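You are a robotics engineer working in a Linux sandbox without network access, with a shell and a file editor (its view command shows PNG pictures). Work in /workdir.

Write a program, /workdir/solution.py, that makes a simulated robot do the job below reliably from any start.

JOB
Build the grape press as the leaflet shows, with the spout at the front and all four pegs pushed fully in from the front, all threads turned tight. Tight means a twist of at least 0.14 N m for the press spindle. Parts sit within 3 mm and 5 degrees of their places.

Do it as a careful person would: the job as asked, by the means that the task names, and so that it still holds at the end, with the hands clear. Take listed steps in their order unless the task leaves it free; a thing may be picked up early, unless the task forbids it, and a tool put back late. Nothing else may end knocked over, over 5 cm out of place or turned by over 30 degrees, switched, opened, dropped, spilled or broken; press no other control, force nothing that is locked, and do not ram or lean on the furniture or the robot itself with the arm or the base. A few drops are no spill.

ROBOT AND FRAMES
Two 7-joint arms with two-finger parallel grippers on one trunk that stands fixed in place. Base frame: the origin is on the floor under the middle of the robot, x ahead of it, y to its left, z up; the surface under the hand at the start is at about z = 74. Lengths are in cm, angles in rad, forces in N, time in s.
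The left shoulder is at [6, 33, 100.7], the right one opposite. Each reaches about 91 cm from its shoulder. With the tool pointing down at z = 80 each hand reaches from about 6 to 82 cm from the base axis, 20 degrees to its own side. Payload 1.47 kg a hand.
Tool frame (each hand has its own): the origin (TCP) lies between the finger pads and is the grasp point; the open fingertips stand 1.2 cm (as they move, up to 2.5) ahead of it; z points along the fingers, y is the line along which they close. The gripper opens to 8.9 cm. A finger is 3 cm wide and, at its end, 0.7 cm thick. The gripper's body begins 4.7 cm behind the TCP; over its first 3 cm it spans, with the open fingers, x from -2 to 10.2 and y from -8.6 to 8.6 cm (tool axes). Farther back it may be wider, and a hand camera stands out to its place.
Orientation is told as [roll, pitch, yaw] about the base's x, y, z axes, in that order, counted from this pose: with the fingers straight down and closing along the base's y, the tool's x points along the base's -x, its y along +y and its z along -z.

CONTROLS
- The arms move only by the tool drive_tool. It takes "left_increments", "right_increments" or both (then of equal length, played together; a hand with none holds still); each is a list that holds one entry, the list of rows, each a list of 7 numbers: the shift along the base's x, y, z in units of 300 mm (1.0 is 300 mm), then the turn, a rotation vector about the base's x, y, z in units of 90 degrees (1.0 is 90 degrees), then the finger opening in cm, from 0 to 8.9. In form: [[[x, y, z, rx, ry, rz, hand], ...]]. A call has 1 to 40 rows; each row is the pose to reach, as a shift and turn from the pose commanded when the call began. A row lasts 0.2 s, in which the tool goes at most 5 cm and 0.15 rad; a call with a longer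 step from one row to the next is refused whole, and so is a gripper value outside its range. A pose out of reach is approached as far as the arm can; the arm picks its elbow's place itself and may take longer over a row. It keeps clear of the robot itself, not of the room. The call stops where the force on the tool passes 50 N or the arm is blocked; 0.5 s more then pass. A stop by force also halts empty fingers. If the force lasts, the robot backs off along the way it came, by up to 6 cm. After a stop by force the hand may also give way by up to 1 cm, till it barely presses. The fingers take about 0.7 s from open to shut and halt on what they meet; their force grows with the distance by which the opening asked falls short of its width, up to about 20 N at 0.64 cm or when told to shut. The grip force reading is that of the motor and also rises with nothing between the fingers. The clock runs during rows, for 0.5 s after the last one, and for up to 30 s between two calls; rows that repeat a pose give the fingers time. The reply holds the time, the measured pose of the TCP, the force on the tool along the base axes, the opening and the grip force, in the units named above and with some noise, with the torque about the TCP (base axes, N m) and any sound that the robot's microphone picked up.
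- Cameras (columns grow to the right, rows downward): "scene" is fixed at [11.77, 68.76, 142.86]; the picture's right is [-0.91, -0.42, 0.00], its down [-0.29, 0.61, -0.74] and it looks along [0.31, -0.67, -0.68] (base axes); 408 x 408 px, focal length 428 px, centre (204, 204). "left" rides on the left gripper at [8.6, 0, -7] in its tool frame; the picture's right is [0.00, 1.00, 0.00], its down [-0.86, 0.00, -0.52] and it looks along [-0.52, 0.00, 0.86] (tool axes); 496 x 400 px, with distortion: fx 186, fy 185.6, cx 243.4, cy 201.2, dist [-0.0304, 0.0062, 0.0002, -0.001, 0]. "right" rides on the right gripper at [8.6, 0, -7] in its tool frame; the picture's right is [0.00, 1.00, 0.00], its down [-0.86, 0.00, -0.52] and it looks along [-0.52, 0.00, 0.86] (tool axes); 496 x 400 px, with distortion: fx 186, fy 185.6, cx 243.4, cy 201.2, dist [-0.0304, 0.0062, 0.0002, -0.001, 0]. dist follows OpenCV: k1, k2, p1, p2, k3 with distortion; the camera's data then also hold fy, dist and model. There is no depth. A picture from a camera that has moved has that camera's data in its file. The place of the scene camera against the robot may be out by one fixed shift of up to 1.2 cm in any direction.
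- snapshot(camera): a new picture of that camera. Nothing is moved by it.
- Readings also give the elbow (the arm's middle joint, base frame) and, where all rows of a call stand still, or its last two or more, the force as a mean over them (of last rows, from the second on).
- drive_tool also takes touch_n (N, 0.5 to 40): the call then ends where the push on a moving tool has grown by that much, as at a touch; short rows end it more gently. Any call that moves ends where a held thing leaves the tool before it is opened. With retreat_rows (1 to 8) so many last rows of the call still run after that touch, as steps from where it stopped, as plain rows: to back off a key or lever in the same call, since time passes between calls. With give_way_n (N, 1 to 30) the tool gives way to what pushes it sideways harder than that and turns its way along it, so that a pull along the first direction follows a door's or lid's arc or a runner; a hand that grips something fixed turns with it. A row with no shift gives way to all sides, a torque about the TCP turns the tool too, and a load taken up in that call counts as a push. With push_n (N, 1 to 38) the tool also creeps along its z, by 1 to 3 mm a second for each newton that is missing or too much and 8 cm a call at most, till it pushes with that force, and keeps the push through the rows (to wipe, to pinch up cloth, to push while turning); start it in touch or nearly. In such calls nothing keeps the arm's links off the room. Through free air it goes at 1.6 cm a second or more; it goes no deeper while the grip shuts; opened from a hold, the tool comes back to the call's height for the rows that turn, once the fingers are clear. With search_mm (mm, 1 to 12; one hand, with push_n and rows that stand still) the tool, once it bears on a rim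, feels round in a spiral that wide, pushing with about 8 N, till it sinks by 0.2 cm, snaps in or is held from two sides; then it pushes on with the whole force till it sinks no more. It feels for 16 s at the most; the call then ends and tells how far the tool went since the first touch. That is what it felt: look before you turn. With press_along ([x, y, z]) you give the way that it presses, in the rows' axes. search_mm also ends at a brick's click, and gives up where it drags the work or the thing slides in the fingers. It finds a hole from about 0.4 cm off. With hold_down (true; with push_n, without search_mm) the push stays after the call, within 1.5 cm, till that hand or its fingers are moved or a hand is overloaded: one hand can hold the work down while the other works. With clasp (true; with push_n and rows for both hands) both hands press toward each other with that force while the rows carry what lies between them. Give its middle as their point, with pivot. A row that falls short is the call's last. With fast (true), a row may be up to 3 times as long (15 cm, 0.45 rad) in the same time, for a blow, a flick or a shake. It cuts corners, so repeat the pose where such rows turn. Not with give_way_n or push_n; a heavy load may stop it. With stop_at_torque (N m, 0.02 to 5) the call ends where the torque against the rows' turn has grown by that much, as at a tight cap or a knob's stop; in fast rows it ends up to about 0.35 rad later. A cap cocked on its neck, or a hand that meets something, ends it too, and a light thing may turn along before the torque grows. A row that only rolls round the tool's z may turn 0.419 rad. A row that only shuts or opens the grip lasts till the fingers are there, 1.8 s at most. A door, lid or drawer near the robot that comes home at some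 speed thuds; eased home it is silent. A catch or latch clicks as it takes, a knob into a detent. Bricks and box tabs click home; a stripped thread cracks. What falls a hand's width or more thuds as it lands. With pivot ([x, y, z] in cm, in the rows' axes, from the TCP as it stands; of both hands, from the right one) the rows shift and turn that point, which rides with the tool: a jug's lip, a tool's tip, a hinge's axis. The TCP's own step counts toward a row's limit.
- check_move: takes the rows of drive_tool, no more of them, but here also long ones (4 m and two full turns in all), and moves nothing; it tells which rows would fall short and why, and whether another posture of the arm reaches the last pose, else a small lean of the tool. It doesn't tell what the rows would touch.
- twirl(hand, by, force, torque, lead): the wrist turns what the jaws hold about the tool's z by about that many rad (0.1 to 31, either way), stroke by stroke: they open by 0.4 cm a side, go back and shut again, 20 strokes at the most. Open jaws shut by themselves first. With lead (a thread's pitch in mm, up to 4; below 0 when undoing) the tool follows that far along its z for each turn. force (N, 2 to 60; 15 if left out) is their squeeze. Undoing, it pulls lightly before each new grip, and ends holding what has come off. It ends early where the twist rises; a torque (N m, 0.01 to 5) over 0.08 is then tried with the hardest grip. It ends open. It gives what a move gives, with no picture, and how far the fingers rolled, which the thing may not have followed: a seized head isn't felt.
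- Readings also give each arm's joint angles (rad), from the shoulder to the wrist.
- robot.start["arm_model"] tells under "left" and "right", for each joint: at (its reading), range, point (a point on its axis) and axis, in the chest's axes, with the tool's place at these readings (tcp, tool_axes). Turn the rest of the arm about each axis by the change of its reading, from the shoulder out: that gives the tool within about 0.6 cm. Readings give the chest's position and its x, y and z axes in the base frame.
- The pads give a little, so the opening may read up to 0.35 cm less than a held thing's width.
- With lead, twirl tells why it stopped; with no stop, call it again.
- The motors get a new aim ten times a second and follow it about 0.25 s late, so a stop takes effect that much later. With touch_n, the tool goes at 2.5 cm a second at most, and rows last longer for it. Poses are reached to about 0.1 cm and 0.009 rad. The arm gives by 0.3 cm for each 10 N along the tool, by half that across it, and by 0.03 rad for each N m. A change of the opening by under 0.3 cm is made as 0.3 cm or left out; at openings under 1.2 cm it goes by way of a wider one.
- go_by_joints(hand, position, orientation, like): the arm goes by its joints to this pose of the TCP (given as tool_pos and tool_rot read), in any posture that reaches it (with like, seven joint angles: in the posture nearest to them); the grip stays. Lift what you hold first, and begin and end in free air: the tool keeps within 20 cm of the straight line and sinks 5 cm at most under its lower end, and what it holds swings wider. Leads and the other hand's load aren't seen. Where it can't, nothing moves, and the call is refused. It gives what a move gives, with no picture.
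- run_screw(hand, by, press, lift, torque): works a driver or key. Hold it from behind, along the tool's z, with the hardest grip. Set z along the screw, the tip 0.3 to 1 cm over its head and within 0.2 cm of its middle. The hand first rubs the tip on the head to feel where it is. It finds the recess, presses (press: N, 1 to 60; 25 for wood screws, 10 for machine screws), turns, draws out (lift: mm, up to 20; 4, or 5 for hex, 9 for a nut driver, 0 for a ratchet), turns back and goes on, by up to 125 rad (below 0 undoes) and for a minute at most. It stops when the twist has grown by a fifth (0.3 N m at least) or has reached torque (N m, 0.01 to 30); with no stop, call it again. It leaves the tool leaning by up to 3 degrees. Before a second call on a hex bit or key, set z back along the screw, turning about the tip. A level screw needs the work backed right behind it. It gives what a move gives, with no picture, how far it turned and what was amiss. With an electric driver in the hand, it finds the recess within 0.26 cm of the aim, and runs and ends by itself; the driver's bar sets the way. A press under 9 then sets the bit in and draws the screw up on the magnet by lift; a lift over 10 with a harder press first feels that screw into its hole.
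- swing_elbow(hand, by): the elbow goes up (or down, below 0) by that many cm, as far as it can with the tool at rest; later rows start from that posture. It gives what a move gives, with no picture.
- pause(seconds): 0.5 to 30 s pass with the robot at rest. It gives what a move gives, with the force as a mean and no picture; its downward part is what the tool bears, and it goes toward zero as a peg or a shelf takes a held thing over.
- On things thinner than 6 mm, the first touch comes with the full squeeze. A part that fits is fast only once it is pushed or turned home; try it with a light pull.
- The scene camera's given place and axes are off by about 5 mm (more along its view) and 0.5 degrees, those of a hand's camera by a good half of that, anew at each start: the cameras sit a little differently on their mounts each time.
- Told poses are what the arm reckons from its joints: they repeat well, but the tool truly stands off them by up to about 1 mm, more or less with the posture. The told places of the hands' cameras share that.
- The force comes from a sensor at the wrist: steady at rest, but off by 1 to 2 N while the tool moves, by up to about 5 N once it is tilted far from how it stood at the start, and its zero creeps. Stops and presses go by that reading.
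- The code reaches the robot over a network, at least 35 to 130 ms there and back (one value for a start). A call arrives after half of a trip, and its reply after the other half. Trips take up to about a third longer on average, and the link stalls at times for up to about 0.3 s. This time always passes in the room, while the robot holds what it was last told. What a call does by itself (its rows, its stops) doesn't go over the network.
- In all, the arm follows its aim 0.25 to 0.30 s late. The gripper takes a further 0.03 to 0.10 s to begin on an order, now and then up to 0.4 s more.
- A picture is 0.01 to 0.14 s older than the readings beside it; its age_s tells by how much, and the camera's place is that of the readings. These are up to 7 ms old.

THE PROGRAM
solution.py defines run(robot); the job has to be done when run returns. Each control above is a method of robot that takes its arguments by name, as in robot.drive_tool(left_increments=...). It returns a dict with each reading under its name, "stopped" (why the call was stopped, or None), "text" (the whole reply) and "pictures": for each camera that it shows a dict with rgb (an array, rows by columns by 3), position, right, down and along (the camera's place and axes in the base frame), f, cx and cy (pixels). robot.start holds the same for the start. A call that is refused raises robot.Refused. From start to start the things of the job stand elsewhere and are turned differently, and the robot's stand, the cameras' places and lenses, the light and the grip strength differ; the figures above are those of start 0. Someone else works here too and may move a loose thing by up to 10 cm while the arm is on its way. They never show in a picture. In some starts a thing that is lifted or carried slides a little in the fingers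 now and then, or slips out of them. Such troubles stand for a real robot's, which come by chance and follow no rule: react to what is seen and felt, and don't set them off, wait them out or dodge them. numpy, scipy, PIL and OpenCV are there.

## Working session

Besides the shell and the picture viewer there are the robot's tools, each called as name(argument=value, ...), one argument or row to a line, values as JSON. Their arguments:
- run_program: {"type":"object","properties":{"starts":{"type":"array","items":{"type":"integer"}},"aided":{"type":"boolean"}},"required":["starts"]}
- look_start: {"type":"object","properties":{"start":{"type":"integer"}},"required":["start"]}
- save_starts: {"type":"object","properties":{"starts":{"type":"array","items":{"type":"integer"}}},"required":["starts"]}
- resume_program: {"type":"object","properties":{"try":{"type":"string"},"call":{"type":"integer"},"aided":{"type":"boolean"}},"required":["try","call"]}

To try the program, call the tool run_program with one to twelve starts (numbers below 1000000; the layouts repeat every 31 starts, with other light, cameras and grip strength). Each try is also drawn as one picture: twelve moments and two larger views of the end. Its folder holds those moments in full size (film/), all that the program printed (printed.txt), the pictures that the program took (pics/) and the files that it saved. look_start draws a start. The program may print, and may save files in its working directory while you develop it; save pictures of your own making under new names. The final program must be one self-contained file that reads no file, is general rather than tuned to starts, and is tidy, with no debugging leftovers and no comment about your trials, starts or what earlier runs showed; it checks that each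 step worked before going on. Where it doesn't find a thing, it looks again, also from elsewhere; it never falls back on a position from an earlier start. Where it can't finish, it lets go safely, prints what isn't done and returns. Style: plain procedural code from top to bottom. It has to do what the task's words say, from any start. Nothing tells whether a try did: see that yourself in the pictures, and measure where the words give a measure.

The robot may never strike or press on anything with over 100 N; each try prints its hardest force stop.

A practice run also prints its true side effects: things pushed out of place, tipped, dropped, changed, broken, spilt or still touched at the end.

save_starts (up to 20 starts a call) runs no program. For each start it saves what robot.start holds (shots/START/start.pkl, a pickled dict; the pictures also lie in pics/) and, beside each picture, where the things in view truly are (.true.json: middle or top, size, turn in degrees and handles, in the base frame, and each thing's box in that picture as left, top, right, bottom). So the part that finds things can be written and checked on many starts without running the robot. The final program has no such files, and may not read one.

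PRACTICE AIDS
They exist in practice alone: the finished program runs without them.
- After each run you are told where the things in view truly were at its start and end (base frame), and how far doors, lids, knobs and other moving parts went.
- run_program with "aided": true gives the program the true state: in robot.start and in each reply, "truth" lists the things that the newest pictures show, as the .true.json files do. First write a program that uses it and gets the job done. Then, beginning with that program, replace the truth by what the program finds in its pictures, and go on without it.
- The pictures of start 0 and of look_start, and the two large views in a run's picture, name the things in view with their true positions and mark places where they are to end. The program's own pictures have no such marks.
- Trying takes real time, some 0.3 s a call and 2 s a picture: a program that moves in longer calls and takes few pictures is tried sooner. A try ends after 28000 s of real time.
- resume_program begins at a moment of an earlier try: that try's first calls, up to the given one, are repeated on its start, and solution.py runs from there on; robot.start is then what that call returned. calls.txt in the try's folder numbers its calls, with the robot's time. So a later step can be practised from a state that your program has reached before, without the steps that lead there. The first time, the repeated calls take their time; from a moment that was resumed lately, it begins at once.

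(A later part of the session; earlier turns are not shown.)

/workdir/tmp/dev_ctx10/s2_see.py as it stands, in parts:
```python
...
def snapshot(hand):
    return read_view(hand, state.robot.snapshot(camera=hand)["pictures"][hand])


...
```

run_program(
  starts=[170,172,173,174,175,176,177,178],
  aided=false,
)

```text
start 170: the program ran to its end; ended at 997 s after 580 calls; force stops 0; side effects: none; picture: runs/045_start170/film.png
truly, at the start (base frame, cm): must pan middle [31.7, -27.8, 75.0], turned -21.0 degrees; grape basket middle [57.5, -18.4, 77.7], turned -117.0 degrees; pressing plate middle [52.9, -41.4, 76.1], turned 8.0 degrees; thrust block middle [60.3, -30.8, 75.2], turned -41.0 degrees; press beam middle [45.9, 27.1, 75.9], turned -93.0 degrees; press post middle [62.9, 33.5, 75.6], turned 160.0 degrees; walnut peg middle [32.7, 35.2, 76.5], turned -85.0 degrees; walnut peg middle [33.4, 26.0, 76.5], turned -85.0 degrees; press post middle [32.7, 11.4, 75.6], turned -120.0 degrees; walnut peg middle [33.0, 30.6, 76.5], turned -85.0 degrees; walnut peg middle [33.8, 21.4, 76.5], turned -85.0 degrees; press spindle middle [30.7, -2.8, 75.3], turned 163.0 degrees; post holder middle [54.5, 27.0, 75.9], turned -90.0 degrees; peg holder middle [34.2, 28.4, 75.3], turned -85.0 degrees
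truly, at the end (base frame, cm): must pan middle [43.7, -2.1, 81.0], turned -90.0 degrees; grape basket middle [45.1, -1.9, 84.1], turned -90.0 degrees; pressing plate middle [45.0, -2.0, 87.7], turned 57.0 degrees; thrust block middle [45.0, -2.0, 90.2], turned -1.0 degrees; press beam middle [45.1, -2.0, 94.3], turned -90.0 degrees; press post middle [45.0, -12.5, 86.2], turned 90.0 degrees; walnut peg middle [44.5, 8.5, 94.1], turned -90.0 degrees; walnut peg middle [44.4, -12.5, 78.1], turned -90.0 degrees; press post middle [45.0, 8.5, 86.2], turned 90.0 degrees; walnut peg middle [44.4, -12.5, 94.1], turned -90.0 degrees; walnut peg middle [44.4, 8.5, 78.1], turned -90.0 degrees; press spindle middle [45.1, -2.0, 96.3], turned 86.0 degrees
The press is built, and its spindle took a twist of 0.22 N m.

start 172: the program ran to its end; ended at 927 s after 567 calls; force stops 0; side effects: none; picture: runs/045_start172/film.png
truly, at the start (base frame, cm): must pan middle [31.9, -24.4, 75.0], turned 176.0 degrees; grape basket middle [49.8, -32.3, 77.7], turned 4.0 degrees; pressing plate middle [31.2, -45.4, 76.1], turned -172.0 degrees; thrust block middle [61.2, -6.4, 75.2], turned -159.0 degrees; press beam middle [43.8, 25.7, 75.9], turned -90.0 degrees; press post middle [63.0, 30.9, 83.7], turned 94.0 degrees; walnut peg middle [28.5, 30.4, 76.5], turned -73.0 degrees; walnut peg middle [31.2, 21.6, 76.5], turned -73.0 degrees; press post middle [55.8, 0.6, 83.7], turned 71.0 degrees; walnut peg middle [29.9, 26.0, 76.5], turned -73.0 degrees; walnut peg middle [32.5, 17.2, 76.5], turned -73.0 degrees; press spindle middle [59.0, 10.2, 75.3], turned 90.0 degrees; peg holder middle [31.4, 24.1, 75.3], turned -73.0 degrees; post holder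 middle [54.5, 27.0, 75.9], turned -90.0 degrees; press leaflet middle [77.0, -0.5, 87.3], turned -91.0 degrees
truly, at the end (base frame, cm): must pan middle [43.6, -1.9, 81.0], turned -90.0 degrees; grape basket middle [45.0, -1.9, 84.1], turned 50.0 degrees; pressing plate middle [45.1, -2.0, 87.7], turned -103.0 degrees; press beam middle [45.1, -2.0, 94.3], turned -90.0 degrees; press post middle [45.0, -12.5, 86.2], turned 90.0 degrees; walnut peg middle [44.5, -12.4, 94.1], turned -91.0 degrees; walnut peg middle [44.4, -12.5, 78.1], turned -90.0 degrees; press post middle [45.0, 8.5, 86.2], turned 90.0 degrees; walnut peg middle [44.5, 8.6, 94.1], turned -90.0 degrees; walnut peg middle [44.4, 8.5, 78.1], turned -90.0 degrees; press spindle middle [45.1, -2.0, 96.3], turned 99.0 degrees
The press is built, and its spindle took a twist of 0.22 N m.

start 173: the program ran to its end; ended at 1461 s after 935 calls; force stops 0; side effects: none; picture: runs/045_start173/film.png
truly, at the start (base frame, cm): must pan middle [36.3, -27.2, 75.0], turned 110.0 degrees; grape basket middle [58.0, -17.8, 77.7], turned -80.0 degrees; pressing plate middle [53.7, -44.6, 76.1], turned -75.0 degrees; thrust block middle [57.6, -29.0, 75.2], turned -163.0 degrees; press beam middle [43.5, 32.5, 75.9], turned -95.0 degrees; press post middle [29.8, 45.9, 75.6], turned 153.0 degrees; walnut peg middle [24.8, 26.8, 76.5], turned -73.0 degrees; walnut peg middle [27.5, 18.0, 76.5], turned -73.0 degrees; press post middle [68.3, 38.9, 75.6], turned 6.0 degrees; walnut peg middle [26.2, 22.4, 76.5], turned -73.0 degrees; walnut peg middle [28.9, 13.6, 76.5], turned -73.0 degrees; press spindle middle [53.0, 9.6, 75.5], turned 167.0 degrees; post holder middle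 [54.5, 27.0, 75.9], turned -90.0 degrees; peg holder middle [27.8, 20.5, 75.3], turned -73.0 degrees; press leaflet middle [77.0, -3.6, 87.3], turned -88.0 degrees
truly, at the end (base frame, cm): must pan middle [43.7, -2.1, 81.0], turned -89.0 degrees; grape basket middle [45.0, -1.9, 84.1], turned -65.0 degrees; pressing plate middle [45.0, -1.9, 87.7], turned -19.0 degrees; press beam middle [45.1, -2.0, 94.3], turned -90.0 degrees; press post middle [45.0, 8.5, 86.2], turned 90.0 degrees; walnut peg middle [44.4, -12.4, 94.1], turned -90.0 degrees; walnut peg middle [44.5, 8.5, 94.1], turned -90.0 degrees; press post middle [45.0, -12.5, 86.2], turned -90.0 degrees; walnut peg middle [44.4, -12.5, 78.1], turned -90.0 degrees; walnut peg middle [44.4, 8.5, 78.1], turned -90.0 degrees; press spindle middle [45.1, -2.0, 96.3], turned 99.0 degrees
The press is built, and its spindle took a twist of 0.22 N m.

start 174: the program ran to its end; ended at 1540 s after 917 calls; force stops 1, the hardest at 50 N; side effects: none; picture: runs/045_start174/film.png
truly, at the start (base frame, cm): must pan middle [38.5, 14.5, 75.0], turned -1.0 degrees; grape basket middle [51.3, -1.4, 77.7], turned -171.0 degrees; pressing plate middle [36.8, -9.0, 76.1], turned -86.0 degrees; thrust block middle [57.6, -29.2, 75.2], turned -63.0 degrees; press beam middle [53.1, 55.8, 75.9], turned 85.0 degrees; press post middle [35.0, 46.0, 75.6], turned -5.0 degrees; walnut peg middle [42.5, 51.8, 76.5], turned -90.0 degrees; walnut peg middle [42.5, 42.6, 76.5], turned -90.0 degrees; press post middle [75.7, 44.4, 75.6], turned -2.0 degrees; walnut peg middle [42.5, 47.2, 76.5], turned -90.0 degrees; walnut peg middle [42.5, 38.0, 76.5], turned -90.0 degrees; press spindle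 middle [67.3, 12.0, 75.3], turned -1.0 degrees; peg holder middle [43.5, 45.0, 75.3], turned -90.0 degrees; post holder middle [64.5, 47.0, 75.9], turned -90.0 degrees
truly, at the end (base frame, cm): must pan middle [53.6, 17.8, 81.0], turned -89.0 degrees; grape basket middle [55.1, 17.8, 84.1], turned -141.0 degrees; pressing plate middle [54.9, 17.9, 87.7], turned -54.0 degrees; thrust block middle [54.9, 17.9, 90.2], turned 59.0 degrees; press beam middle [55.0, 18.0, 94.3], turned 90.0 degrees; press post middle [55.0, 28.5, 86.2], turned 90.0 degrees; walnut peg middle [54.4, 7.5, 78.1], turned -90.0 degrees; walnut peg middle [54.4, 7.6, 94.1], turned -91.0 degrees; press post middle [55.0, 7.5, 86.2], turned 90.0 degrees; walnut peg middle [54.5, 28.5, 94.1], turned -91.0 degrees; walnut peg middle [54.3, 28.4, 78.1], turned -90.0 degrees; press spindle middle [55.0, 18.0, 96.3], turned 129.0 degrees
The press is built, and its spindle took a twist of 0.22 N m.

start 175: the program ran to its end; ended at 994 s after 679 calls; force stops 0; side effects: none; picture: runs/045_start175/film.png
truly, at the start (base frame, cm): must pan middle [46.2, -26.2, 75.0], turned -88.0 degrees; grape basket middle [64.6, -8.3, 77.7], turned -1.0 degrees; pressing plate middle [49.6, -44.2, 76.1], turned -89.0 degrees; thrust block middle [64.9, -36.8, 75.2], turned 49.0 degrees; press beam middle [46.1, 28.9, 75.9], turned 91.0 degrees; press post middle [54.7, 8.6, 75.6], turned -125.0 degrees; walnut peg middle [32.6, 17.9, 76.5], turned -85.0 degrees; walnut peg middle [33.4, 8.8, 76.5], turned -85.0 degrees; press post middle [42.7, 9.5, 83.7], turned -163.0 degrees; walnut peg middle [33.0, 13.4, 76.5], turned -85.0 degrees; walnut peg middle [33.8, 4.2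, 76.5], turned -85.0 degrees; press spindle middle [75.0, 10.4, 78.8], turned 79.0 degrees; peg holder middle [34.2, 11.2, 75.3], turned -85.0 degrees; post holder middle [59.5, 22.0, 75.9], turned -90.0 degrees
truly, at the end (base frame, cm): must pan middle [48.7, -7.0, 81.0], turned -89.0 degrees; grape basket middle [70.1, -21.0, 79.3], turned 168.0 degrees; pressing plate middle [49.6, -44.2, 76.1], turned -89.0 degrees; thrust block middle [64.9, -36.8, 75.2], turned 49.0 degrees; press beam middle [46.1, 28.9, 75.9], turned 91.0 degrees; press post middle [54.7, 8.6, 75.6], turned -125.0 degrees; walnut peg middle [32.6, 17.9, 76.5], turned -85.0 degrees; walnut peg middle [33.4, 8.8, 76.5], turned -85.0 degrees; press post middle [42.7, 9.5, 83.7], turned -163.0 degrees; walnut peg middle [33.0, 13.4, 76.5], turned -85.0 degrees; walnut peg middle [33.8, 4.2, 76.5], turned -85.0 degrees; press spindle middle [75.0, 10.4, 78.8], turned 79.0 degrees
Not done: fitting basket, plate, block, post, post, peg, peg, beam, peg, peg, spindle and tightening the spindle.

start 176: the program ran to its end; ended at 1318 s after 810 calls; force stops 0; side effects: none; picture: runs/045_start176/film.png
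truly, at the start (base frame, cm): must pan middle [34.8, -31.9, 75.0], turned -78.0 degrees; grape basket middle [54.0, -35.0, 77.7], turned -176.0 degrees; pressing plate middle [36.0, -52.2, 76.1], turned -128.0 degrees; thrust block middle [52.0, -52.6, 75.2], turned 139.0 degrees; press beam middle [40.9, 18.7, 75.9], turned -90.0 degrees; press post middle [59.0, -8.0, 75.6], turned 14.0 degrees; walnut peg middle [25.0, 19.0, 76.5], turned -83.0 degrees; walnut peg middle [26.2, 9.9, 76.5], turned -83.0 degrees; press post middle [67.4, 18.6, 75.6], turned -146.0 degrees; walnut peg middle [25.6, 14.5, 76.5], turned -83.0 degrees; walnut peg middle [26.7, 5.4, 76.5], turned -83.0 degrees; press spindle middle [39.9, -0.1, 78.8], turned -18.0 degrees; peg holder middle [26.9, 12.4, 75.3], turned -83.0 degrees; post holder middle [54.5, 17.0, 75.9], turned -90.0 degrees
truly, at the end (base frame, cm): must pan middle [43.8, -12.0, 81.0], turned -90.0 degrees; grape basket middle [45.0, -12.0, 84.1], turned -145.0 degrees; pressing plate middle [45.0, -12.0, 87.7], turned -71.0 degrees; thrust block middle [45.0, -12.0, 90.2], turned -175.0 degrees; press beam middle [45.1, -12.1, 94.3], turned -90.0 degrees; press post middle [45.0, -22.5, 86.2], turned -90.0 degrees; walnut peg middle [44.4, -22.5, 78.1], turned -90.0 degrees; walnut peg middle [44.5, -22.6, 94.1], turned -90.0 degrees; press post middle [45.0, -1.5, 86.2], turned 90.0 degrees; walnut peg middle [44.5, -1.6, 94.1], turned -89.0 degrees; walnut peg middle [44.4, -1.5, 78.1], turned -90.0 degrees; press spindle middle [45.1, -12.1, 96.3], turned -26.0 degrees
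The press is built, and its spindle took a twist of 0.22 N m.

start 177: the program ran to its end; ended at 1994 s after 1248 calls; force stops 0; side effects: wp peg0 on the floor; picture: runs/045_start177/film.png
truly, at the start (base frame, cm): must pan middle [42.2, -13.8, 75.0], turned 3.0 degrees; grape basket middle [61.6, -13.6, 77.7], turned 8.0 degrees; pressing plate middle [57.1, -36.5, 76.1], turned 65.0 degrees; thrust block middle [44.5, -37.4, 75.2], turned 150.0 degrees; press beam middle [55.1, 38.7, 75.9], turned -86.0 degrees; press post middle [72.3, 48.6, 83.7], turned 46.0 degrees; walnut peg middle [45.6, 46.1, 76.5], turned -120.0 degrees; walnut peg middle [41.1, 38.1, 76.5], turned -120.0 degrees; press post middle [39.7, 18.4, 75.6], turned -20.0 degrees; walnut peg middle [43.3, 42.1, 76.5], turned -120.0 degrees; walnut peg middle [38.8, 34.1, 76.5], turned -120.0 degrees; press spindle middle [76.8, 35.1, 78.8], turned 38.0 degrees; peg holder middle [43.1, 39.6, 75.3], turned -120.0 degrees; post holder middle [64.5, 37.0, 75.9], turned -90.0 degrees
truly, at the end (base frame, cm): must pan middle [53.7, 8.0, 81.0], turned -90.0 degrees; grape basket middle [55.0, 8.0, 84.1], turned 28.0 degrees; pressing plate middle [55.0, 7.9, 87.7], turned 106.0 degrees; thrust block middle [55.1, 7.9, 90.2], turned -159.0 degrees; press beam middle [55.1, 8.0, 94.3], turned -90.0 degrees; press post middle [55.0, 18.5, 86.2], turned -90.0 degrees; walnut peg middle [54.5, 18.5, 94.1], turned -90.0 degrees; press post middle [55.0, -2.5, 86.2], turned 90.0 degrees; walnut peg middle [54.4, 18.5, 78.1], turned -90.0 degrees; walnut peg middle [54.4, -2.5, 78.1], turned -90.0 degrees; press spindle middle [76.8, 35.1, 78.8], turned 38.0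 degrees
Not done: fitting peg, spindle and tightening the spindle.

start 178: the program ran to its end; ended at 1300 s after 806 calls; force stops 0; side effects: none; picture: runs/045_start178/film.png
truly, at the start (base frame, cm): must pan middle [31.8, -24.1, 75.0], turned -120.0 degrees; grape basket middle [51.9, -20.8, 77.7], turned 128.0 degrees; pressing plate middle [53.8, -39.6, 76.1], turned -175.0 degrees; thrust block middle [59.9, -51.7, 75.2], turned 68.0 degrees; press beam middle [42.9, 28.4, 75.9], turned -94.0 degrees; press post middle [25.7, 31.8, 75.6], turned -4.0 degrees; walnut peg middle [33.8, 26.7, 76.5], turned -89.0 degrees; walnut peg middle [34.1, 17.5, 76.5], turned -89.0 degrees; press post middle [62.8, 11.2, 75.6], turned -1.0 degrees; walnut peg middle [33.9, 22.1, 76.5], turned -89.0 degrees; walnut peg middle [34.2, 12.9, 76.5], turned -89.0 degrees; press spindle middle [32.2, 1.1, 75.3], turned -106.0 degrees; peg holder middle [35.0, 19.9, 75.3], turned -89.0 degrees; post holder middle [54.5, 27.0, 75.9], turned -90.0 degrees; press leaflet middle [77.7, 3.6, 87.3], turned -91.0 degrees
truly, at the end (base frame, cm): must pan middle [43.6, -2.1, 81.0], turned -88.0 degrees; grape basket middle [45.1, -2.1, 84.1], turned 138.0 degrees; pressing plate middle [45.1, -2.0, 87.7], turned -126.0 degrees; thrust block middle [45.0, -2.0, 90.2], turned 131.0 degrees; press beam middle [45.1, -2.0, 94.3], turned -90.0 degrees; press post middle [45.0, -12.5, 86.2], turned -90.0 degrees; walnut peg middle [44.4, -12.5, 94.1], turned -90.0 degrees; walnut peg middle [44.4, -12.5, 78.1], turned -90.0 degrees; press post middle [45.0, 8.5, 86.2], turned 90.0 degrees; walnut peg middle [44.5, 8.5, 94.1], turned -90.0 degrees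; walnut peg middle [44.4, 8.5, 78.1], turned -90.0 degrees; press spindle middle [45.1, -2.0, 96.3], turned 50.0 degrees
The press is built, and its spindle took a twist of 0.22 N m.
```

```bash
cd /workdir; ls runs/045_start175 runs/045_start175/film; ls runs/045_start175/pics | wc -l; awk '{printf "%s:%s:%s ", $1,$2,substr($4,1,2)}' runs/045_start175/calls.txt | cut -c1-2500
```

```text
runs/045_start175:
calls.txt
film
film.png
pics
printed.txt
solution.py

runs/045_start175/film:
00_0s.png
01_35s.png
02_71s.png
03_106s.png
04_185s.png
05_256s.png
06_330s.png
07_452s.png
08_620s.png
09_764s.png
10_894s.png
11_994s.png
328
1:2.4:dr 2:3.6:dr 3:5.1:go 4:6.5:go 5:8.0:go 6:9.4:go 7:11.0:go 8:12.7:go 9:14.2:go 10:15.7:go 11:17.3:go 12:18.3:dr 13:20.0:go 14:21.4:go 15:23.0:go 16:24.5:go 17:24.5:sn 18:26.2:go 19:27.7:go 20:29.2:go 21:30.7:go 22:32.1:go 23:33.6:go 24:33.7:sn 25:35.0:go 26:37.1:go 27:37.1:sn 28:38.9:go 29:38.9:sn 30:41.2:go 31:41.2:sn 32:42.8:go 33:44.2:go 34:45.6:go 35:47.0:go 36:47.1:sn 37:49.6:go 38:49.7:sn 39:51.0:go 40:51.1:sn 41:52.8:go 42:54.3:go 43:55.8:go 44:57.3:go 45:57.4:sn 46:59.0:go 47:61.1:go 48:62.5:go 49:62.5:sn 50:64.9:go 51:66.4:go 52:68.7:go 53:69.7:dr 54:71.2:go 55:72.6:go 56:74.1:go 57:75.5:go 58:75.6:sn 59:77.2:go 60:78.7:go 61:80.1:go 62:81.6:go 63:83.1:go 64:84.6:go 65:84.6:sn 66:86.2:go 67:88.2:go 68:88.2:sn 69:89.8:go 70:89.9:sn 71:92.2:go 72:92.2:sn 73:93.8:go 74:95.2:go 75:96.6:go 76:98.0:go 77:98.1:sn 78:99.6:go 79:101.6:go 80:101.6:sn 81:103.0:go 82:103.1:sn 83:104.9:go 84:106.4:go 85:108.1:go 86:109.6:go 87:109.7:sn 88:111.3:go 89:113.4:go 90:114.8:go 91:114.8:sn 92:146.0:dr 93:147.8:go 94:149.5:go 95:151.1:go 96:152.6:go 97:153.6:go 98:154.8:go 99:154.9:sn 100:155.9:dr 101:158.6:dr 102:159.8:dr 103:161.6:dr 104:162.8:go 105:165.0:go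 106:166.8:go 107:168.1:dr 108:171.4:dr 109:172.6:dr 110:174.2:dr 111:174.3:sn 112:175.9:dr 113:178.1:go 114:178.1:sn 115:181.2:dr 116:183.2:go 117:184.6:go 118:186.0:go 119:187.5:go 120:188.7:go 121:188.8:sn 122:190.6:dr 123:193.2:dr 124:194.4:dr 125:196.0:dr 126:197.7:go 127:198.8:go 128:201.0:go 129:203.1:go 130:204.7:go 131:205.7:dr 132:208.1:go 133:209.6:go 134:211.2:go 135:211.2:sn 136:212.9:go 137:215.2:go 138:216.8:go 139:218.3:go 140:219.8:go 141:221.3:go 142:221.3:sn 143:223.5:go 144:224.9:go 145:225.0:sn 146:227.3:go 147:228.8:go 148:228.8:sn 149:230.4:go 150:230.5:sn 151:232.1:go 152:233.6:go 153:235.1:go 154:235.1:sn 155:237.5:go 156:237.5:sn 157:239.7:go 158:239.7:sn 159:241.3:go 160:242.8:go 161:244.2:go 162:245.6:go 163:247.1:go 164:247.1:sn 165:249.6:go 166:251.1:go 167:251.1:sn 168:253.6:go 169:255.9:go 170:257.4:go 171:259.2:dr 172:260.9:go 173:262.5:go 174:264.0:go 175:265.5:go 176:265.6:sn 177:267.2:go 178:268.7:go 179:270.1:go 180:271.6:go 181:273.1:go 182:274.6:go 183:274.6:sn 184:276.2:go 185:278.3:go 186:278.3:sn 187:279.8:go 188:279.9:sn 189:282.2:go 190:282.3:sn 191:284.0:go 192:285.4:go 193:286.9:go 194:288.4:go 195:288.4:sn 196:290.3:go 197:290.4:sn 198:292.6:go 199:292.7:sn 200:295.1:go 201:296.4:go 202:297.8:go 203:297.8:sn 204:312.3:go 205:314.6:go 206:316.8:go 207:318.6:dr 2
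```

View /workdir/runs/045_start175/film.png

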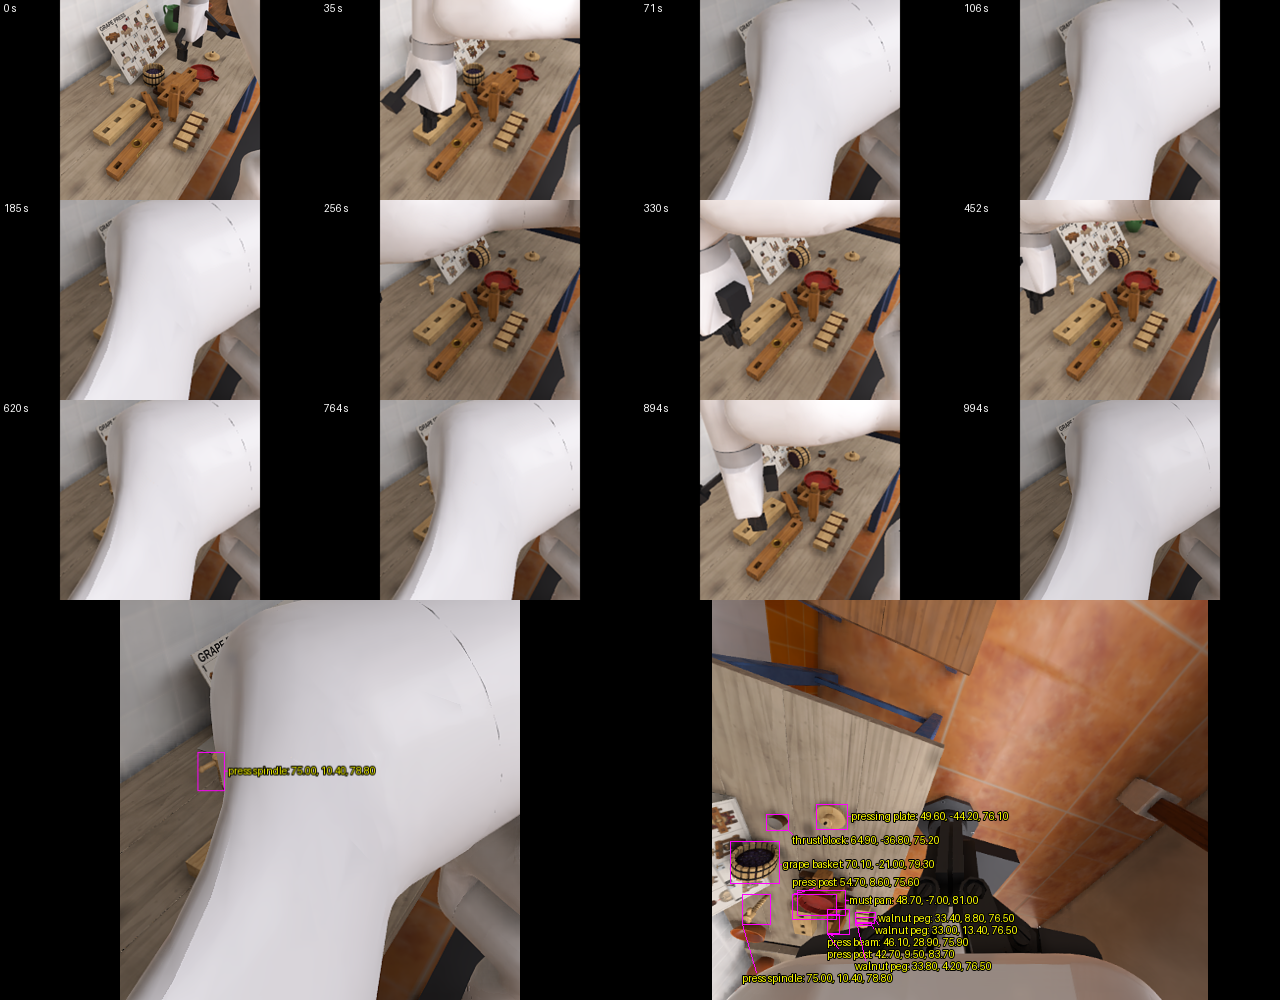

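```bash
cd /workdir; cat > tmp/tl.py <<'E'
import sys
# compact timeline of a try: runs of calls; surveys collapsed
for r in sys.argv[1:]:
    L=[l.split() for l in open(f'/workdir/runs/{r}/calls.txt')]
    out=[];k=0
    s=''.join({'dr':'d','go':'g','sn':'S'}[l[3][:2]] for l in L)
    print(r)
    for k in range(0,len(s),100): print('%4d %5.0fs %s'%(k+1,float(L[k][1]),' '.join(s[j:j+10] for j in range(k,min(k+100,len(s)),10))))
E
python3 tmp/tl.py 045_start177 045_start174; ls runs/045_start177/pics | head -5; cat runs/045_start177/pics/$(ls runs/045_start177/pics | grep json | head -1) | head -c 600
```

```text
045_start177
   1     1s ddgggggggg gdggggSggg gggSggSgSg SggggSggSg SggggSgggS gggdggggSg gggggSggSg SgSggggSgS gSggggSggg Sgggdggggg
 101   164s Sddddggggd dddSdgSggg ggdggggSdd ddgggddddS dggSdggggS ddddgggddd dSdgSdgggg gSddddggdd ddSdggSdgg dddddddddd
 201   325s dddSdggSgg gdggggSddd dggggddddd SdgggSggdg ggggSddddg gggddddSdg ggSgggdggg gggSddddgg gddddddggg gggdgggggg
 301   495s ddddgggggg dggggggSdd ddgggdgggg SggggggSgg SggSgSgggS gSgSgggggS ggSgggdggg gSggggggSg gSgSgSgggg SgSgSgggSg
 401   654s ggdggggSgg gggSggSgSg SggggSggSg SggggSgggS gggdgggSgg ggggSggSgS gSgggSgSgS gggggSggSd ggggggSddd dggggggggg
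 501   815s gdddddddgg ggggggggdd ddggggggdg ggggSddddg ggddddddSd gggSdggggS ddddggdddd dddddddddg gddddSdggS dgggSggggg
 601   995s gSggSggSgS gggSgSgSgg ggSggSgggd ggggSggggg gSggSgSgSg gggSgSgSgg ggSgggSggg dggggSdddd ddgggSgggg ggSggSggSg
 701  1150s SgggSgSgSg gggSggSggg dggggSgggg ggSggSgSgS ggggSgSgSg ggSgggdggg gSgggggSgg SgSgSggggg SggSgSgggg SgggSgggdg
 801  1301s ggSggggggS ggSgSgSggg SgSgSggggg SggSgggdgg gSggggggSg gSggSgSggg SgSgSggggS ggSgggdggg gSggggggSg gSgSgSgggg
 901  1466s SgSgSgggSd gggggggSdd ddgggggdgg ggSggggggS ggSggSgSgg gSgSgSgggg SggSgggdgg ggSggggggS ggSgSgSggg gSgSgSgggg
1001  1620s SgggSgggdg gggSgggggS ggSgSgSggg gSggSgSggg gSgggSgggd gggSgggggg SggSgSgSgg gSgSgSgggg gSggSgggdg ggSggggggS
1101  1784s ggSggSgSgg gSgSgSgggg gSggSgggdg gggSgggggg SggSgSgSgg ggSgSgSggg SgggdggggS ggggggSggS gSgSggggSg gSgSggggSg
1201  1923s ggSgggdggg gSggggggSg gSgSgSgggg SggSgSgggg SgggSggg
045_start174
   1     1s ddgggggggg dggggSgggg ggSggSgSgS ggggSgSgSg gggSgggSgg gdggggSggg gggSggSgSg SggggSggSg SggggSgggS gggdggggSd
 101   172s dddgggdddd SdggggSdgg ggSddddggg ddddSdggSd gggSddddgd ddddSdgSdg Sddddgdddd SdgSdggggS ddddgggddd dSdggSdggg
 201   328s ggSddddggd dddSdgggSg ggdggggSdd ddgggddddS dggggSgggd gggddddddd ddddSdggSd gggggSdddd gggggddddd dddddddddd
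 301   485s dddddddggg ggddddSdgg SdgggSdddd ggggdddddd dddddddddd dSdgggSggg dggggggSdd ddggggdddd SdgggggSgg gdggggggSd
 401   650s dddggddddd dddddddddd dddddddggg ggggggggdd ddSdggggSd ggSddddggd ddddddgggd ddddgggggg gggggSdddd gddddddddd
 501   812s dddggggggd ggggggdddd ggggggdggg ggSddddggg ggddddSdgg SdgggSdddd gddddddddd dddggddddd ddgdddddgd dddddggggg
 601  1000s SggggggSgg SggSgSgggS gSgSgggggS ggSgggdggg gSggggggSg gSgSgSgggg SgSgSgggSg ggdgggggSd dddggddddd SdggSggggg
 701  1156s gdggggggSd dddgdddddd dggddddSdg ggSgggdggg gSddddgggg gddddddddd ddddggggdd ddSdgggSgg gdgggggSdd ddgggggddd
 801  1337s dSdggggSdg ggddddgggd ddggggggdg gSdddddddS dddddddSdd dddddSdddd dddSdddddd dSdddddddS dddddddSdd dddddddggg
 901  1516s ddddgggddd ggggg
000_left.json
000_left.png
000_right.json
000_right.png
000_scene.json
{"position": [31.3, 23.31, 117.04], "right": [0.0006, 1.0, -0.0008], "down": [0.8555, -0.0001, 0.5177], "along": [0.5177, -0.001, -0.8555], "f": 186.0, "cx": 243.4, "cy": 201.2, "fy": 185.6, "dist": [-0.0304, 0.0062, 0.0002, -0.001, 0], "model": "radial", "age_s": 0.112}
```

View /workdir/runs/045_start177/film.png

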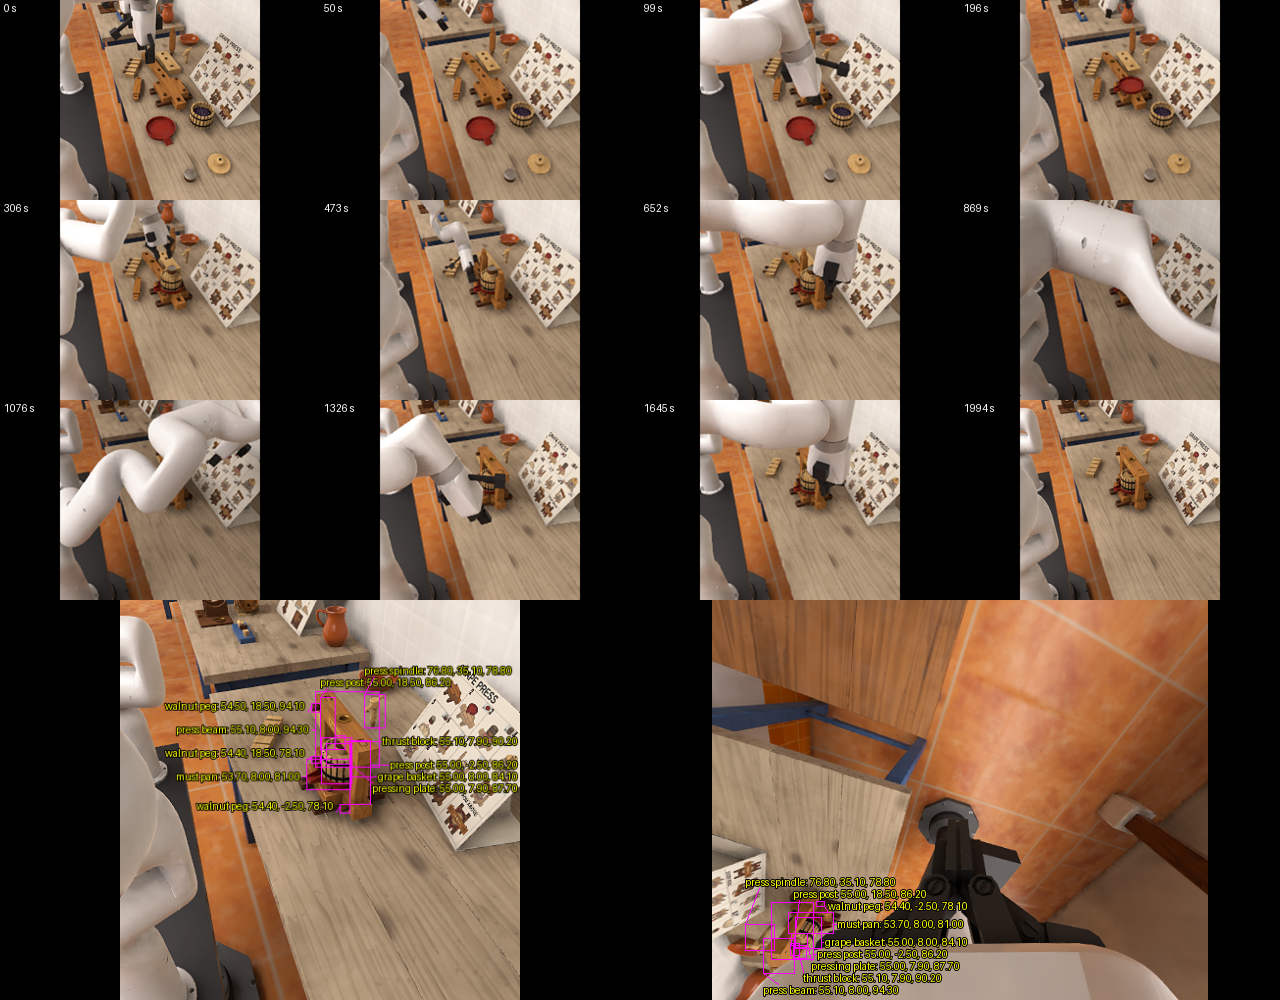

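```bash
cd /workdir; sed -n 314,328p runs/045_start177/calls.txt; cat > solution.py <<'E'
def run(robot):
    print(robot.start['text'][:1500])
    for h in ('left','right'):
        print([(t['name'],t['centre']) for t in robot.snapshot(camera=h).get('truth',[]) if 'walnut' in t['name'] or 'basket' in t['name']])
    robot.pause(seconds=3)
E
```

```text
314 525.5 s go_by_joints
315 527.1 s go_by_joints
316 528.1 s go_by_joints
317 529.5 s go_by_joints
318 529.6 s snapshot
319 530.7 s drive_tool
320 533.1 s drive_tool
321 534.4 s drive_tool
322 536.0 s drive_tool
323 537.5 s go_by_joints
324 539.7 s go_by_joints
325 541.1 s go_by_joints
326 543.0 s drive_tool
327 544.7 s go_by_joints
328 546.2 s go_by_joints
```

resume_program(
  try="045_start177",
  call=325,
  aided=true,
)

```text
start 177: the program ran to its end; ended at 545 s after 3 calls; force stops 0; side effects: wp peg0 on the floor; picture: runs/046_start177/film.png
truly, at the start (base frame, cm): must pan middle [42.2, -13.8, 75.0], turned 3.0 degrees; grape basket middle [61.6, -13.6, 77.7], turned 8.0 degrees; pressing plate middle [57.1, -36.5, 76.1], turned 65.0 degrees; thrust block middle [44.5, -37.4, 75.2], turned 150.0 degrees; press beam middle [55.1, 38.7, 75.9], turned -86.0 degrees; press post middle [72.3, 48.6, 83.7], turned 46.0 degrees; walnut peg middle [45.6, 46.1, 76.5], turned -120.0 degrees; walnut peg middle [41.1, 38.1, 76.5], turned -120.0 degrees; press post middle [39.7, 18.4, 75.6], turned -20.0 degrees; walnut peg middle [43.3, 42.1, 76.5], turned -120.0 degrees; walnut peg middle [38.8, 34.1, 76.5], turned -120.0 degrees; press spindle middle [76.8, 35.1, 78.8], turned 38.0 degrees; peg holder middle [43.1, 39.6, 75.3], turned -120.0 degrees; post holder middle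 [64.5, 37.0, 75.9], turned -90.0 degrees
truly, at the end (base frame, cm): must pan middle [53.7, 8.0, 81.0], turned -90.0 degrees; grape basket middle [55.0, 8.0, 84.1], turned 28.0 degrees; pressing plate middle [55.0, 7.9, 87.7], turned 106.0 degrees; thrust block middle [55.1, 7.9, 90.2], turned -159.0 degrees; press beam middle [55.1, 38.7, 75.9], turned -86.0 degrees; press post middle [55.1, 18.5, 86.2], turned -90.0 degrees; walnut peg middle [51.3, 124.5, 0.7], turned -85.0 degrees; walnut peg middle [41.1, 38.1, 76.5], turned -120.0 degrees; press post middle [55.0, -2.5, 86.2], turned 90.0 degrees; walnut peg middle [54.4, 18.6, 78.1], turned -90.0 degrees; walnut peg middle [38.8, 34.1, 76.5], turned -120.0 degrees; press spindle middle [76.8, 35.1, 78.8], turned 38.0 degrees
t: 541.1
left_tool_pos: [49.83, 64.99, 125.99]
left_tool_rot: [-1.248, 0.328, 1.883]
left_wrist_force: [2.2, -0.2, 2.9]
left_torque: [0.0, 0.32, 0.08]
left_grip_width: 0.0
left_grip_force: 20.2
left_joint angles: [-0.955, -0.016, -0.098, 1.682, -1.895, -0.853, 0.485]
left_elbow: [8.32, 37.21, 130.1]
right_tool_pos: [24.69, -79.7, 112.5]
right_tool_rot: [-0.003, 0.012, 1.951]
right_wrist_force: [3.3, 1.7, 3.7]
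right_torque: [-0.17, 0.28, -0.01]
right_grip_width: 0.0
right_grip_force: 14.8
right_joint angles: [-1.129, 0.103, -0.072, 1.47, 0.012, 1.559, -0.009]
right_elbow: [9.2, -40.59, 129.3]
chest position: [0.04, 0.09, 100.7]
chest axes: [[1.0, 0.0002, -0.0003], [-0.0002, 1.0, -0.0011], [0.0003, 0.0011, 1.0]]
heard: thud, thud, thud, thud
stopped (left hand): the held thing left the tool; the commanded pose is now the measured one
[('grape basket', [55.0, 8.0, 84.1]), ('walnut peg', [48.9, 122.7, 4.0]), ('walnut peg', [41.1, 38.1, 76.5]), ('walnut peg', [54.4, 18.6, 78.1]), ('walnut peg', [38.8, 34.1, 76.5])]
[('grape basket', [55.0, 8.0, 84.1]), ('walnut peg', [52.3, 123.5, 2.0]), ('walnut peg', [41.1, 38.1, 76.5]), ('walnut peg', [54.4, 18.6, 78.1]), ('walnut peg', [38.8, 34.1, 76.5])]
```

resume_program(
  try="045_start175",
  call=130,
  aided=true,
)

```text
start 175: the program ran to its end; ended at 208 s after 3 calls; force stops 0; side effects: none; picture: runs/047_start175/film.png
truly, at the start (base frame, cm): must pan middle [46.2, -26.2, 75.0], turned -88.0 degrees; grape basket middle [64.6, -8.3, 77.7], turned -1.0 degrees; pressing plate middle [49.6, -44.2, 76.1], turned -89.0 degrees; thrust block middle [64.9, -36.8, 75.2], turned 49.0 degrees; press beam middle [46.1, 28.9, 75.9], turned 91.0 degrees; press post middle [54.7, 8.6, 75.6], turned -125.0 degrees; walnut peg middle [32.6, 17.9, 76.5], turned -85.0 degrees; walnut peg middle [33.4, 8.8, 76.5], turned -85.0 degrees; press post middle [42.7, 9.5, 83.7], turned -163.0 degrees; walnut peg middle [33.0, 13.4, 76.5], turned -85.0 degrees; walnut peg middle [33.8, 4.2, 76.5], turned -85.0 degrees; press spindle middle [75.0, 10.4, 78.8], turned 79.0 degrees; peg holder middle [34.2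, 11.2, 75.3], turned -85.0 degrees; post holder middle [59.5, 22.0, 75.9], turned -90.0 degrees
truly, at the end (base frame, cm): must pan middle [48.7, -7.0, 81.0], turned -89.0 degrees; grape basket middle [70.1, -21.0, 79.3], turned 168.0 degrees; pressing plate middle [49.6, -44.2, 76.1], turned -89.0 degrees; thrust block middle [64.9, -36.8, 75.2], turned 49.0 degrees; press beam middle [46.1, 28.9, 75.9], turned 91.0 degrees; press post middle [54.7, 8.6, 75.6], turned -125.0 degrees; walnut peg middle [32.6, 17.9, 76.5], turned -85.0 degrees; walnut peg middle [33.4, 8.8, 76.5], turned -85.0 degrees; press post middle [42.7, 9.5, 83.7], turned -163.0 degrees; walnut peg middle [33.0, 13.4, 76.5], turned -85.0 degrees; walnut peg middle [33.8, 4.2, 76.5], turned -85.0 degrees; press spindle middle [75.0, 10.4, 78.8], turned 79.0 degrees
t: 204.7
left_tool_pos: [24.09, 79.99, 112.05]
left_tool_rot: [0.002, 0.002, -1.939]
left_wrist_force: [-0.4, 0.2, 0.1]
left_torque: [0.01, -0.06, 0.0]
left_grip_width: 0.0
left_grip_force: 20.6
left_joint angles: [-1.154, 0.108, -0.054, 1.471, 0.007, 1.56, -0.007]
left_elbow: [9.1, 40.81, 129.31]
right_tool_pos: [24.06, -79.95, 112.02]
right_tool_rot: [-0.002, 0.005, 1.936]
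right_wrist_force: [0.1, -0.7, -0.4]
right_torque: [0.1, -0.01, 0.0]
right_grip_width: 0.0
right_grip_force: 20.0
right_joint angles: [-1.161, 0.103, -0.047, 1.478, 0.005, 1.555, -0.002]
right_elbow: [9.0, -40.69, 129.3]
chest position: [-0.01, -0.0, 100.7]
chest axes: [[1.0, -0.0002, 0.0], [0.0002, 1.0, 0.0], [0.0, 0.0, 1.0]]
[('grape basket', [70.1, -21.0, 79.3]), ('walnut peg', [32.6, 17.9, 76.5]), ('walnut peg', [33.4, 8.8, 76.5]), ('walnut peg', [33.0, 13.4, 76.5]), ('walnut peg', [33.8, 4.2, 76.5])]
[('grape basket', [70.1, -21.0, 79.3]), ('walnut peg', [32.6, 17.9, 76.5]), ('walnut peg', [33.4, 8.8, 76.5]), ('walnut peg', [33.0, 13.4, 76.5]), ('walnut peg', [33.8, 4.2, 76.5])]
```

```bash
cd /workdir; cp tmp/final_045.py solution.py
sed -n 1,150p dev/s3_find.py; grep -n "def over_table" -A22 dev/s2_see.py; grep -n "def at_rest" -A16 dev/s*.py; grep -n "^def offset" -A22 dev/s*.py; ls -d runs/0[34]*/ | wc -l; ls runs/0[34]*/d001_stock.pkl | wc -l
```

```text
# ---------------------------------------------------------------- finding the things on the table

INVENTORY = ("base", "beam", "post holder", "peg holder", "pan", "basket", "leaflet", "plate", "post", "post", "spindle",
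             "peg", "peg", "peg", "peg", "block")
PLAUSIBLE, LIKELY, CONVINCING = 0.2, 0.27, 0.35
LEAFLET_FOOT = [box((0.4, 0, 1.2), (1.2, 42.0, 1.4), "paper")]
GRID = tuple(((FAR_CORNER - CORNER - 10 * Z) / CELL).astype(int))


def cell_centres(cells):
    return (np.stack(np.unravel_index(cells, GRID), axis=-1) + 0.5) * CELL + CORNER


def table_top(views):
    """The outline of the table that the robot stands at."""
    spots = cell_centres(np.arange(0, np.prod(GRID), GRID[2])) - CELL / 2 * Z
    indices = [pixel_index(view, spots) for view in views]
    votes = sum(np.where(index > 0, colours(view)["table"][index] - np.float32(0.5), 0)
                for view, index in zip(views, indices))
    spots, bare = spots.reshape(*GRID[:2], 3), ndimage.binary_opening(votes.reshape(GRID[:2]) > 0.3, iterations=2)
    band = bare & (np.abs(spots[..., 0] - 58) < 26)
    stretches = ndimage.label(band.any(axis=0))[0]
    central = band & np.isin(stretches, stretches[np.abs(spots[0, :, 1]) < 45])
    patches = ndimage.label(bare)[0]
    return cv2.convexHull(spots[np.isin(patches, patches[central]), :2].astype(np.float32))


def over_table(spots):
    """How far these spots are inside the table's outline."""
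    corners = state.table[:, 0]
    sides = np.roll(corners, -1, axis=0) - corners
    inward = sides[:, ::-1] * (-1, 1) / norm(sides, axis=1)[:, None]
    return (spots[..., :2] @ inward.T - (corners * inward).sum(axis=1)).min(axis=-1)


def carve(views):
    """The cells of space over the table through which it isn't seen, and where each picture shows them."""
    columns = np.arange(0, np.prod(GRID), GRID[2])
    kept = []
    for cells in np.array_split(columns[over_table(cell_centres(columns)) > -3, None] + np.arange(GRID[2]), 40):
        cells = cells.ravel()
        centres, votes = cell_centres(cells), np.zeros(len(cells), np.float32)
        for view in views:
            index = pixel_index(view, centres)
            votes += np.where(index > 0, colours(view)["table"][index] - np.float32(0.3), 0)
            keep = votes < 1.5
            cells, centres, votes = cells[keep], centres[keep], votes[keep]
        indices = np.array([cells] + [pixel_index(view, centres) for view in views], np.int32)
        kept.append(indices[:, (indices[1:] > 0).sum(axis=0) > 1])
    kept = np.hstack(kept)
    return SimpleNamespace(cells=kept[0], indices=kept[1:], views=views,
                           spoken_for=[np.zeros(view.free.size, np.uint16) for view in views])


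def speak_for(space, thing):
    """Marks the thing's own colours in its outline as explained, so that they don't count for another thing."""
    for view, marks in zip(space.views, space.spoken_for):
        mask = silhouette(view, grown(thing.shape, 0.3), thing.pose).ravel()
        for name in {"leaflet": COLOURS[1:], "beam": ("oak", "walnut", "green")}.get(thing.kind, PALETTE[thing.kind]):
            marks[mask] |= 1 << COLOURS.index(name)


def evidence(space, palette):
    """For each cell, from -1 to 1, how well the pictures agree that it is filled with these colours."""
    total = np.zeros(len(space.cells), np.float32)
    for view, index, marks in zip(space.views, space.indices, space.spoken_for):
        vote = np.zeros(view.free.size, np.float32)
        for name, share in colours(view).items():
            if name in palette:
                vote += share * (marks & 1 << COLOURS.index(name) == 0)
            else:
                vote -= share * np.float32(1.0 if name in ("table", "paper", "floor") else 0.3)
        if "paper" in palette:
            vote = cv2.morphologyEx(vote.reshape(view.free.shape), cv2.MORPH_CLOSE, np.ones((41, 41))).ravel()
        vote[0] = 0
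        total += vote[index]
    volume = np.full(np.prod(GRID), -0.8, np.float32)
    volume[space.cells] = total / ((space.indices > 0).sum(axis=0) + 1)
    return volume


def stances(kind, anyhow):
    """The turns in which a thing is looked for: as it rests on the table or, with anyhow, also leaning."""
    if not anyhow:
        widest = {"basket": 0, "plate": 0, "block": 0, "leaflet": 30, "pan": 180, "spindle": 180, "peg": 180}.get(kind, 90)
        return [turn(Z, yaw) @ rest for rest in RESTS[kind] for yaw in range(-widest, widest + 1, 5)]
    rolls = (0,) if kind in ROUND else range(0, 360 if kind == "pan" else 180, 45)
    return [turn(Z, yaw) @ turn(Y, lean) @ turn(Z, roll) for lean in range(0, 91 if kind == "post" else 181, 10)
            for yaw in np.linspace(0, 360, 1 + int(35 * np.sin(np.radians(lean))), endpoint=False) for roll in rolls]


def proposals(kind, volume, anyhow, count):
    """The poses in which the thing's shape best fills the cells of its colours, with none of them round it."""
    shape = LEAFLET_FOOT if kind == "leaflet" else SHAPES[kind]
    centre = shape[0].centre if kind == "leaflet" else CENTRE[kind]
    rng = np.random.default_rng(0)
    core = [rng.permutation(skin([piece], 0.4)) for piece in grown(shape, -0.3)]
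    shares = np.sqrt([len(points) for points in core])
    core = rng.permutation(np.vstack([points[:int(100 * share / shares.sum())] for points, share in zip(core, shares)]))
    halo = rng.permutation(skin(grown(shape, 1.2), 0.7))[:80]
    strides = np.array([GRID[1] * GRID[2], GRID[2], 1])
    filled = np.flatnonzero(volume > 0.1)
    spots = cell_centres(filled)
    filled = filled[(over_table(spots) > 0) & (np.hypot(spots[:, 0] - 6, np.abs(spots[:, 1]) - 33) < 83)]
    filled = filled if len(filled) < 20000 or not anyhow else rng.choice(filled, 20000, replace=False)
    found, turns = [], stances(kind, anyhow)
    for stance in turns:
        inner, outer = (np.rint((points - centre) @ stance[:3, :3].T / CELL).astype(int) for points in (core, halo))
        outer = outer[(outer[:, 2] <= inner[:, 2].max()) & (outer[:, 2] >= inner[:, 2].min())]
        level = apply(stance, centre)[0, 2]
        cells = filled if anyhow else filled[filled % GRID[2] == int(level / CELL)]
        for used, keep in ((8, 300), (100, 6 + 200 // len(turns))):
            scores = volume.take(cells[:, None] + inner[:used] @ strides, mode="clip").mean(axis=1) \
                - 0.6 * volume.take(cells[:, None] + outer[:used] @ strides, mode="clip").clip(0).mean(axis=1)
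            best = np.argsort(-scores)[:keep]
            cells, scores = cells[best], scores[best]
        for score, place in zip(scores, cell_centres(cells)):
            place = place if anyhow else np.array([*place[:2], TABLE + level])
            found.append((score, shift(place - apply(stance, centre)[0]) @ stance))
    chosen = []
    for score, pose in sorted(found, key=lambda item: -item[0]):
        if score > -0.2 and len(chosen) < count and not any(near(kind, pose, other, 1.2, 15) for other in chosen):
            chosen.append(pose)
    return chosen


def offset(kind, pose, other):
    """How far, in cm and in degrees, a thing in this pose is from looking like one in the other."""
    if kind in ROUND:
        angle = np.arccos(np.clip(pose[:3, 2] @ other[:3, 2], -1, 1))
    else:
        angle = min(norm(turn_between(pose @ alike, other)) for alike in ALIKE[kind])
    return norm(apply(pose - other, CENTRE[kind])), np.degrees(angle)


def near(kind, pose, other, reach, degrees):
    distance, angle = offset(kind, pose, other)
    return distance < reach and angle < degrees


def at_rest(thing):
    """The nearest pose in which the thing rests on the table."""
    options = []
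    for rest, alike in product(RESTS[thing.kind], ALIKE[thing.kind]):
        spin = thing.pose @ alike @ inv(rest)
        stance = turn(Z, np.degrees(np.arctan2(spin[1, 0] - spin[0, 1], spin[0, 0] + spin[1, 1]))) @ rest
        options.append(shift((*(middle(thing) - apply(stance, CENTRE[thing.kind])[0])[:2], TABLE)) @ stance)
    return min(options, key=lambda pose: offset(thing.kind, thing.pose, pose)[1])

dev/s3_find.py:142:def at_rest(thing):
dev/s3_find.py-143-    """The nearest pose in which the thing rests on the table."""
dev/s3_find.py-144-    options = []
dev/s3_find.py-145-    for rest, alike in product(RESTS[thing.kind], ALIKE[thing.kind]):
dev/s3_find.py-146-        spin = thing.pose @ alike @ inv(rest)
dev/s3_find.py-147-        stance = turn(Z, np.degrees(np.arctan2(spin[1, 0] - spin[0, 1], spin[0, 0] + spin[1, 1]))) @ rest
dev/s3_find.py-148-        options.append(shift((*(middle(thing) - apply(stance, CENTRE[thing.kind])[0])[:2], TABLE)) @ stance)
dev/s3_find.py-149-    return min(options, key=lambda pose: offset(thing.kind, thing.pose, pose)[1])
dev/s3_find.py-150-
dev/s3_find.py-151-
dev/s3_find.py-152-def best_views(thing, views, count=8):
dev/s3_find.py-153-    """The nearest pictures that show most of the thing."""
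dev/s3_find.py-154-    points = apply(thing.pose, skin(thing.shape, 2.0))
dev/s3_find.py-155-    worth = [(pixel_index(view, points) > 0).mean() ** 2 / norm(view.place - middle(thing)) for view in views]
dev/s3_find.py-156-    return [views[k] for k in np.argsort(worth)[::-1][:count] if worth[k] > 0]
dev/s3_find.py-157-
dev/s3_find.py-158-
dev/s3_find.py:128:def offset(kind, pose, other):
dev/s3_find.py-129-    """How far, in cm and in degrees, a thing in this pose is from looking like one in the other."""
dev/s3_find.py-130-    if kind in ROUND:
dev/s3_find.py-131-        angle = np.arccos(np.clip(pose[:3, 2] @ other[:3, 2], -1, 1))
dev/s3_find.py-132-    else:
dev/s3_find.py-133-        angle = min(norm(turn_between(pose @ alike, other)) for alike in ALIKE[kind])
dev/s3_find.py-134-    return norm(apply(pose - other, CENTRE[kind])), np.degrees(angle)
dev/s3_find.py-135-
dev/s3_find.py-136-
dev/s3_find.py-137-def near(kind, pose, other, reach, degrees):
dev/s3_find.py-138-    distance, angle = offset(kind, pose, other)
dev/s3_find.py-139-    return distance < reach and angle < degrees
dev/s3_find.py-140-
dev/s3_find.py-141-
dev/s3_find.py-142-def at_rest(thing):
dev/s3_find.py-143-    """The nearest pose in which the thing rests on the table."""
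dev/s3_find.py-144-    options = []
dev/s3_find.py-145-    for rest, alike in product(RESTS[thing.kind], ALIKE[thing.kind]):
dev/s3_find.py-146-        spin = thing.pose @ alike @ inv(rest)
dev/s3_find.py-147-        stance = turn(Z, np.degrees(np.arctan2(spin[1, 0] - spin[0, 1], spin[0, 0] + spin[1, 1]))) @ rest
dev/s3_find.py-148-        options.append(shift((*(middle(thing) - apply(stance, CENTRE[thing.kind])[0])[:2], TABLE)) @ stance)
dev/s3_find.py-149-    return min(options, key=lambda pose: offset(thing.kind, thing.pose, pose)[1])
dev/s3_find.py-150-
67
40
```

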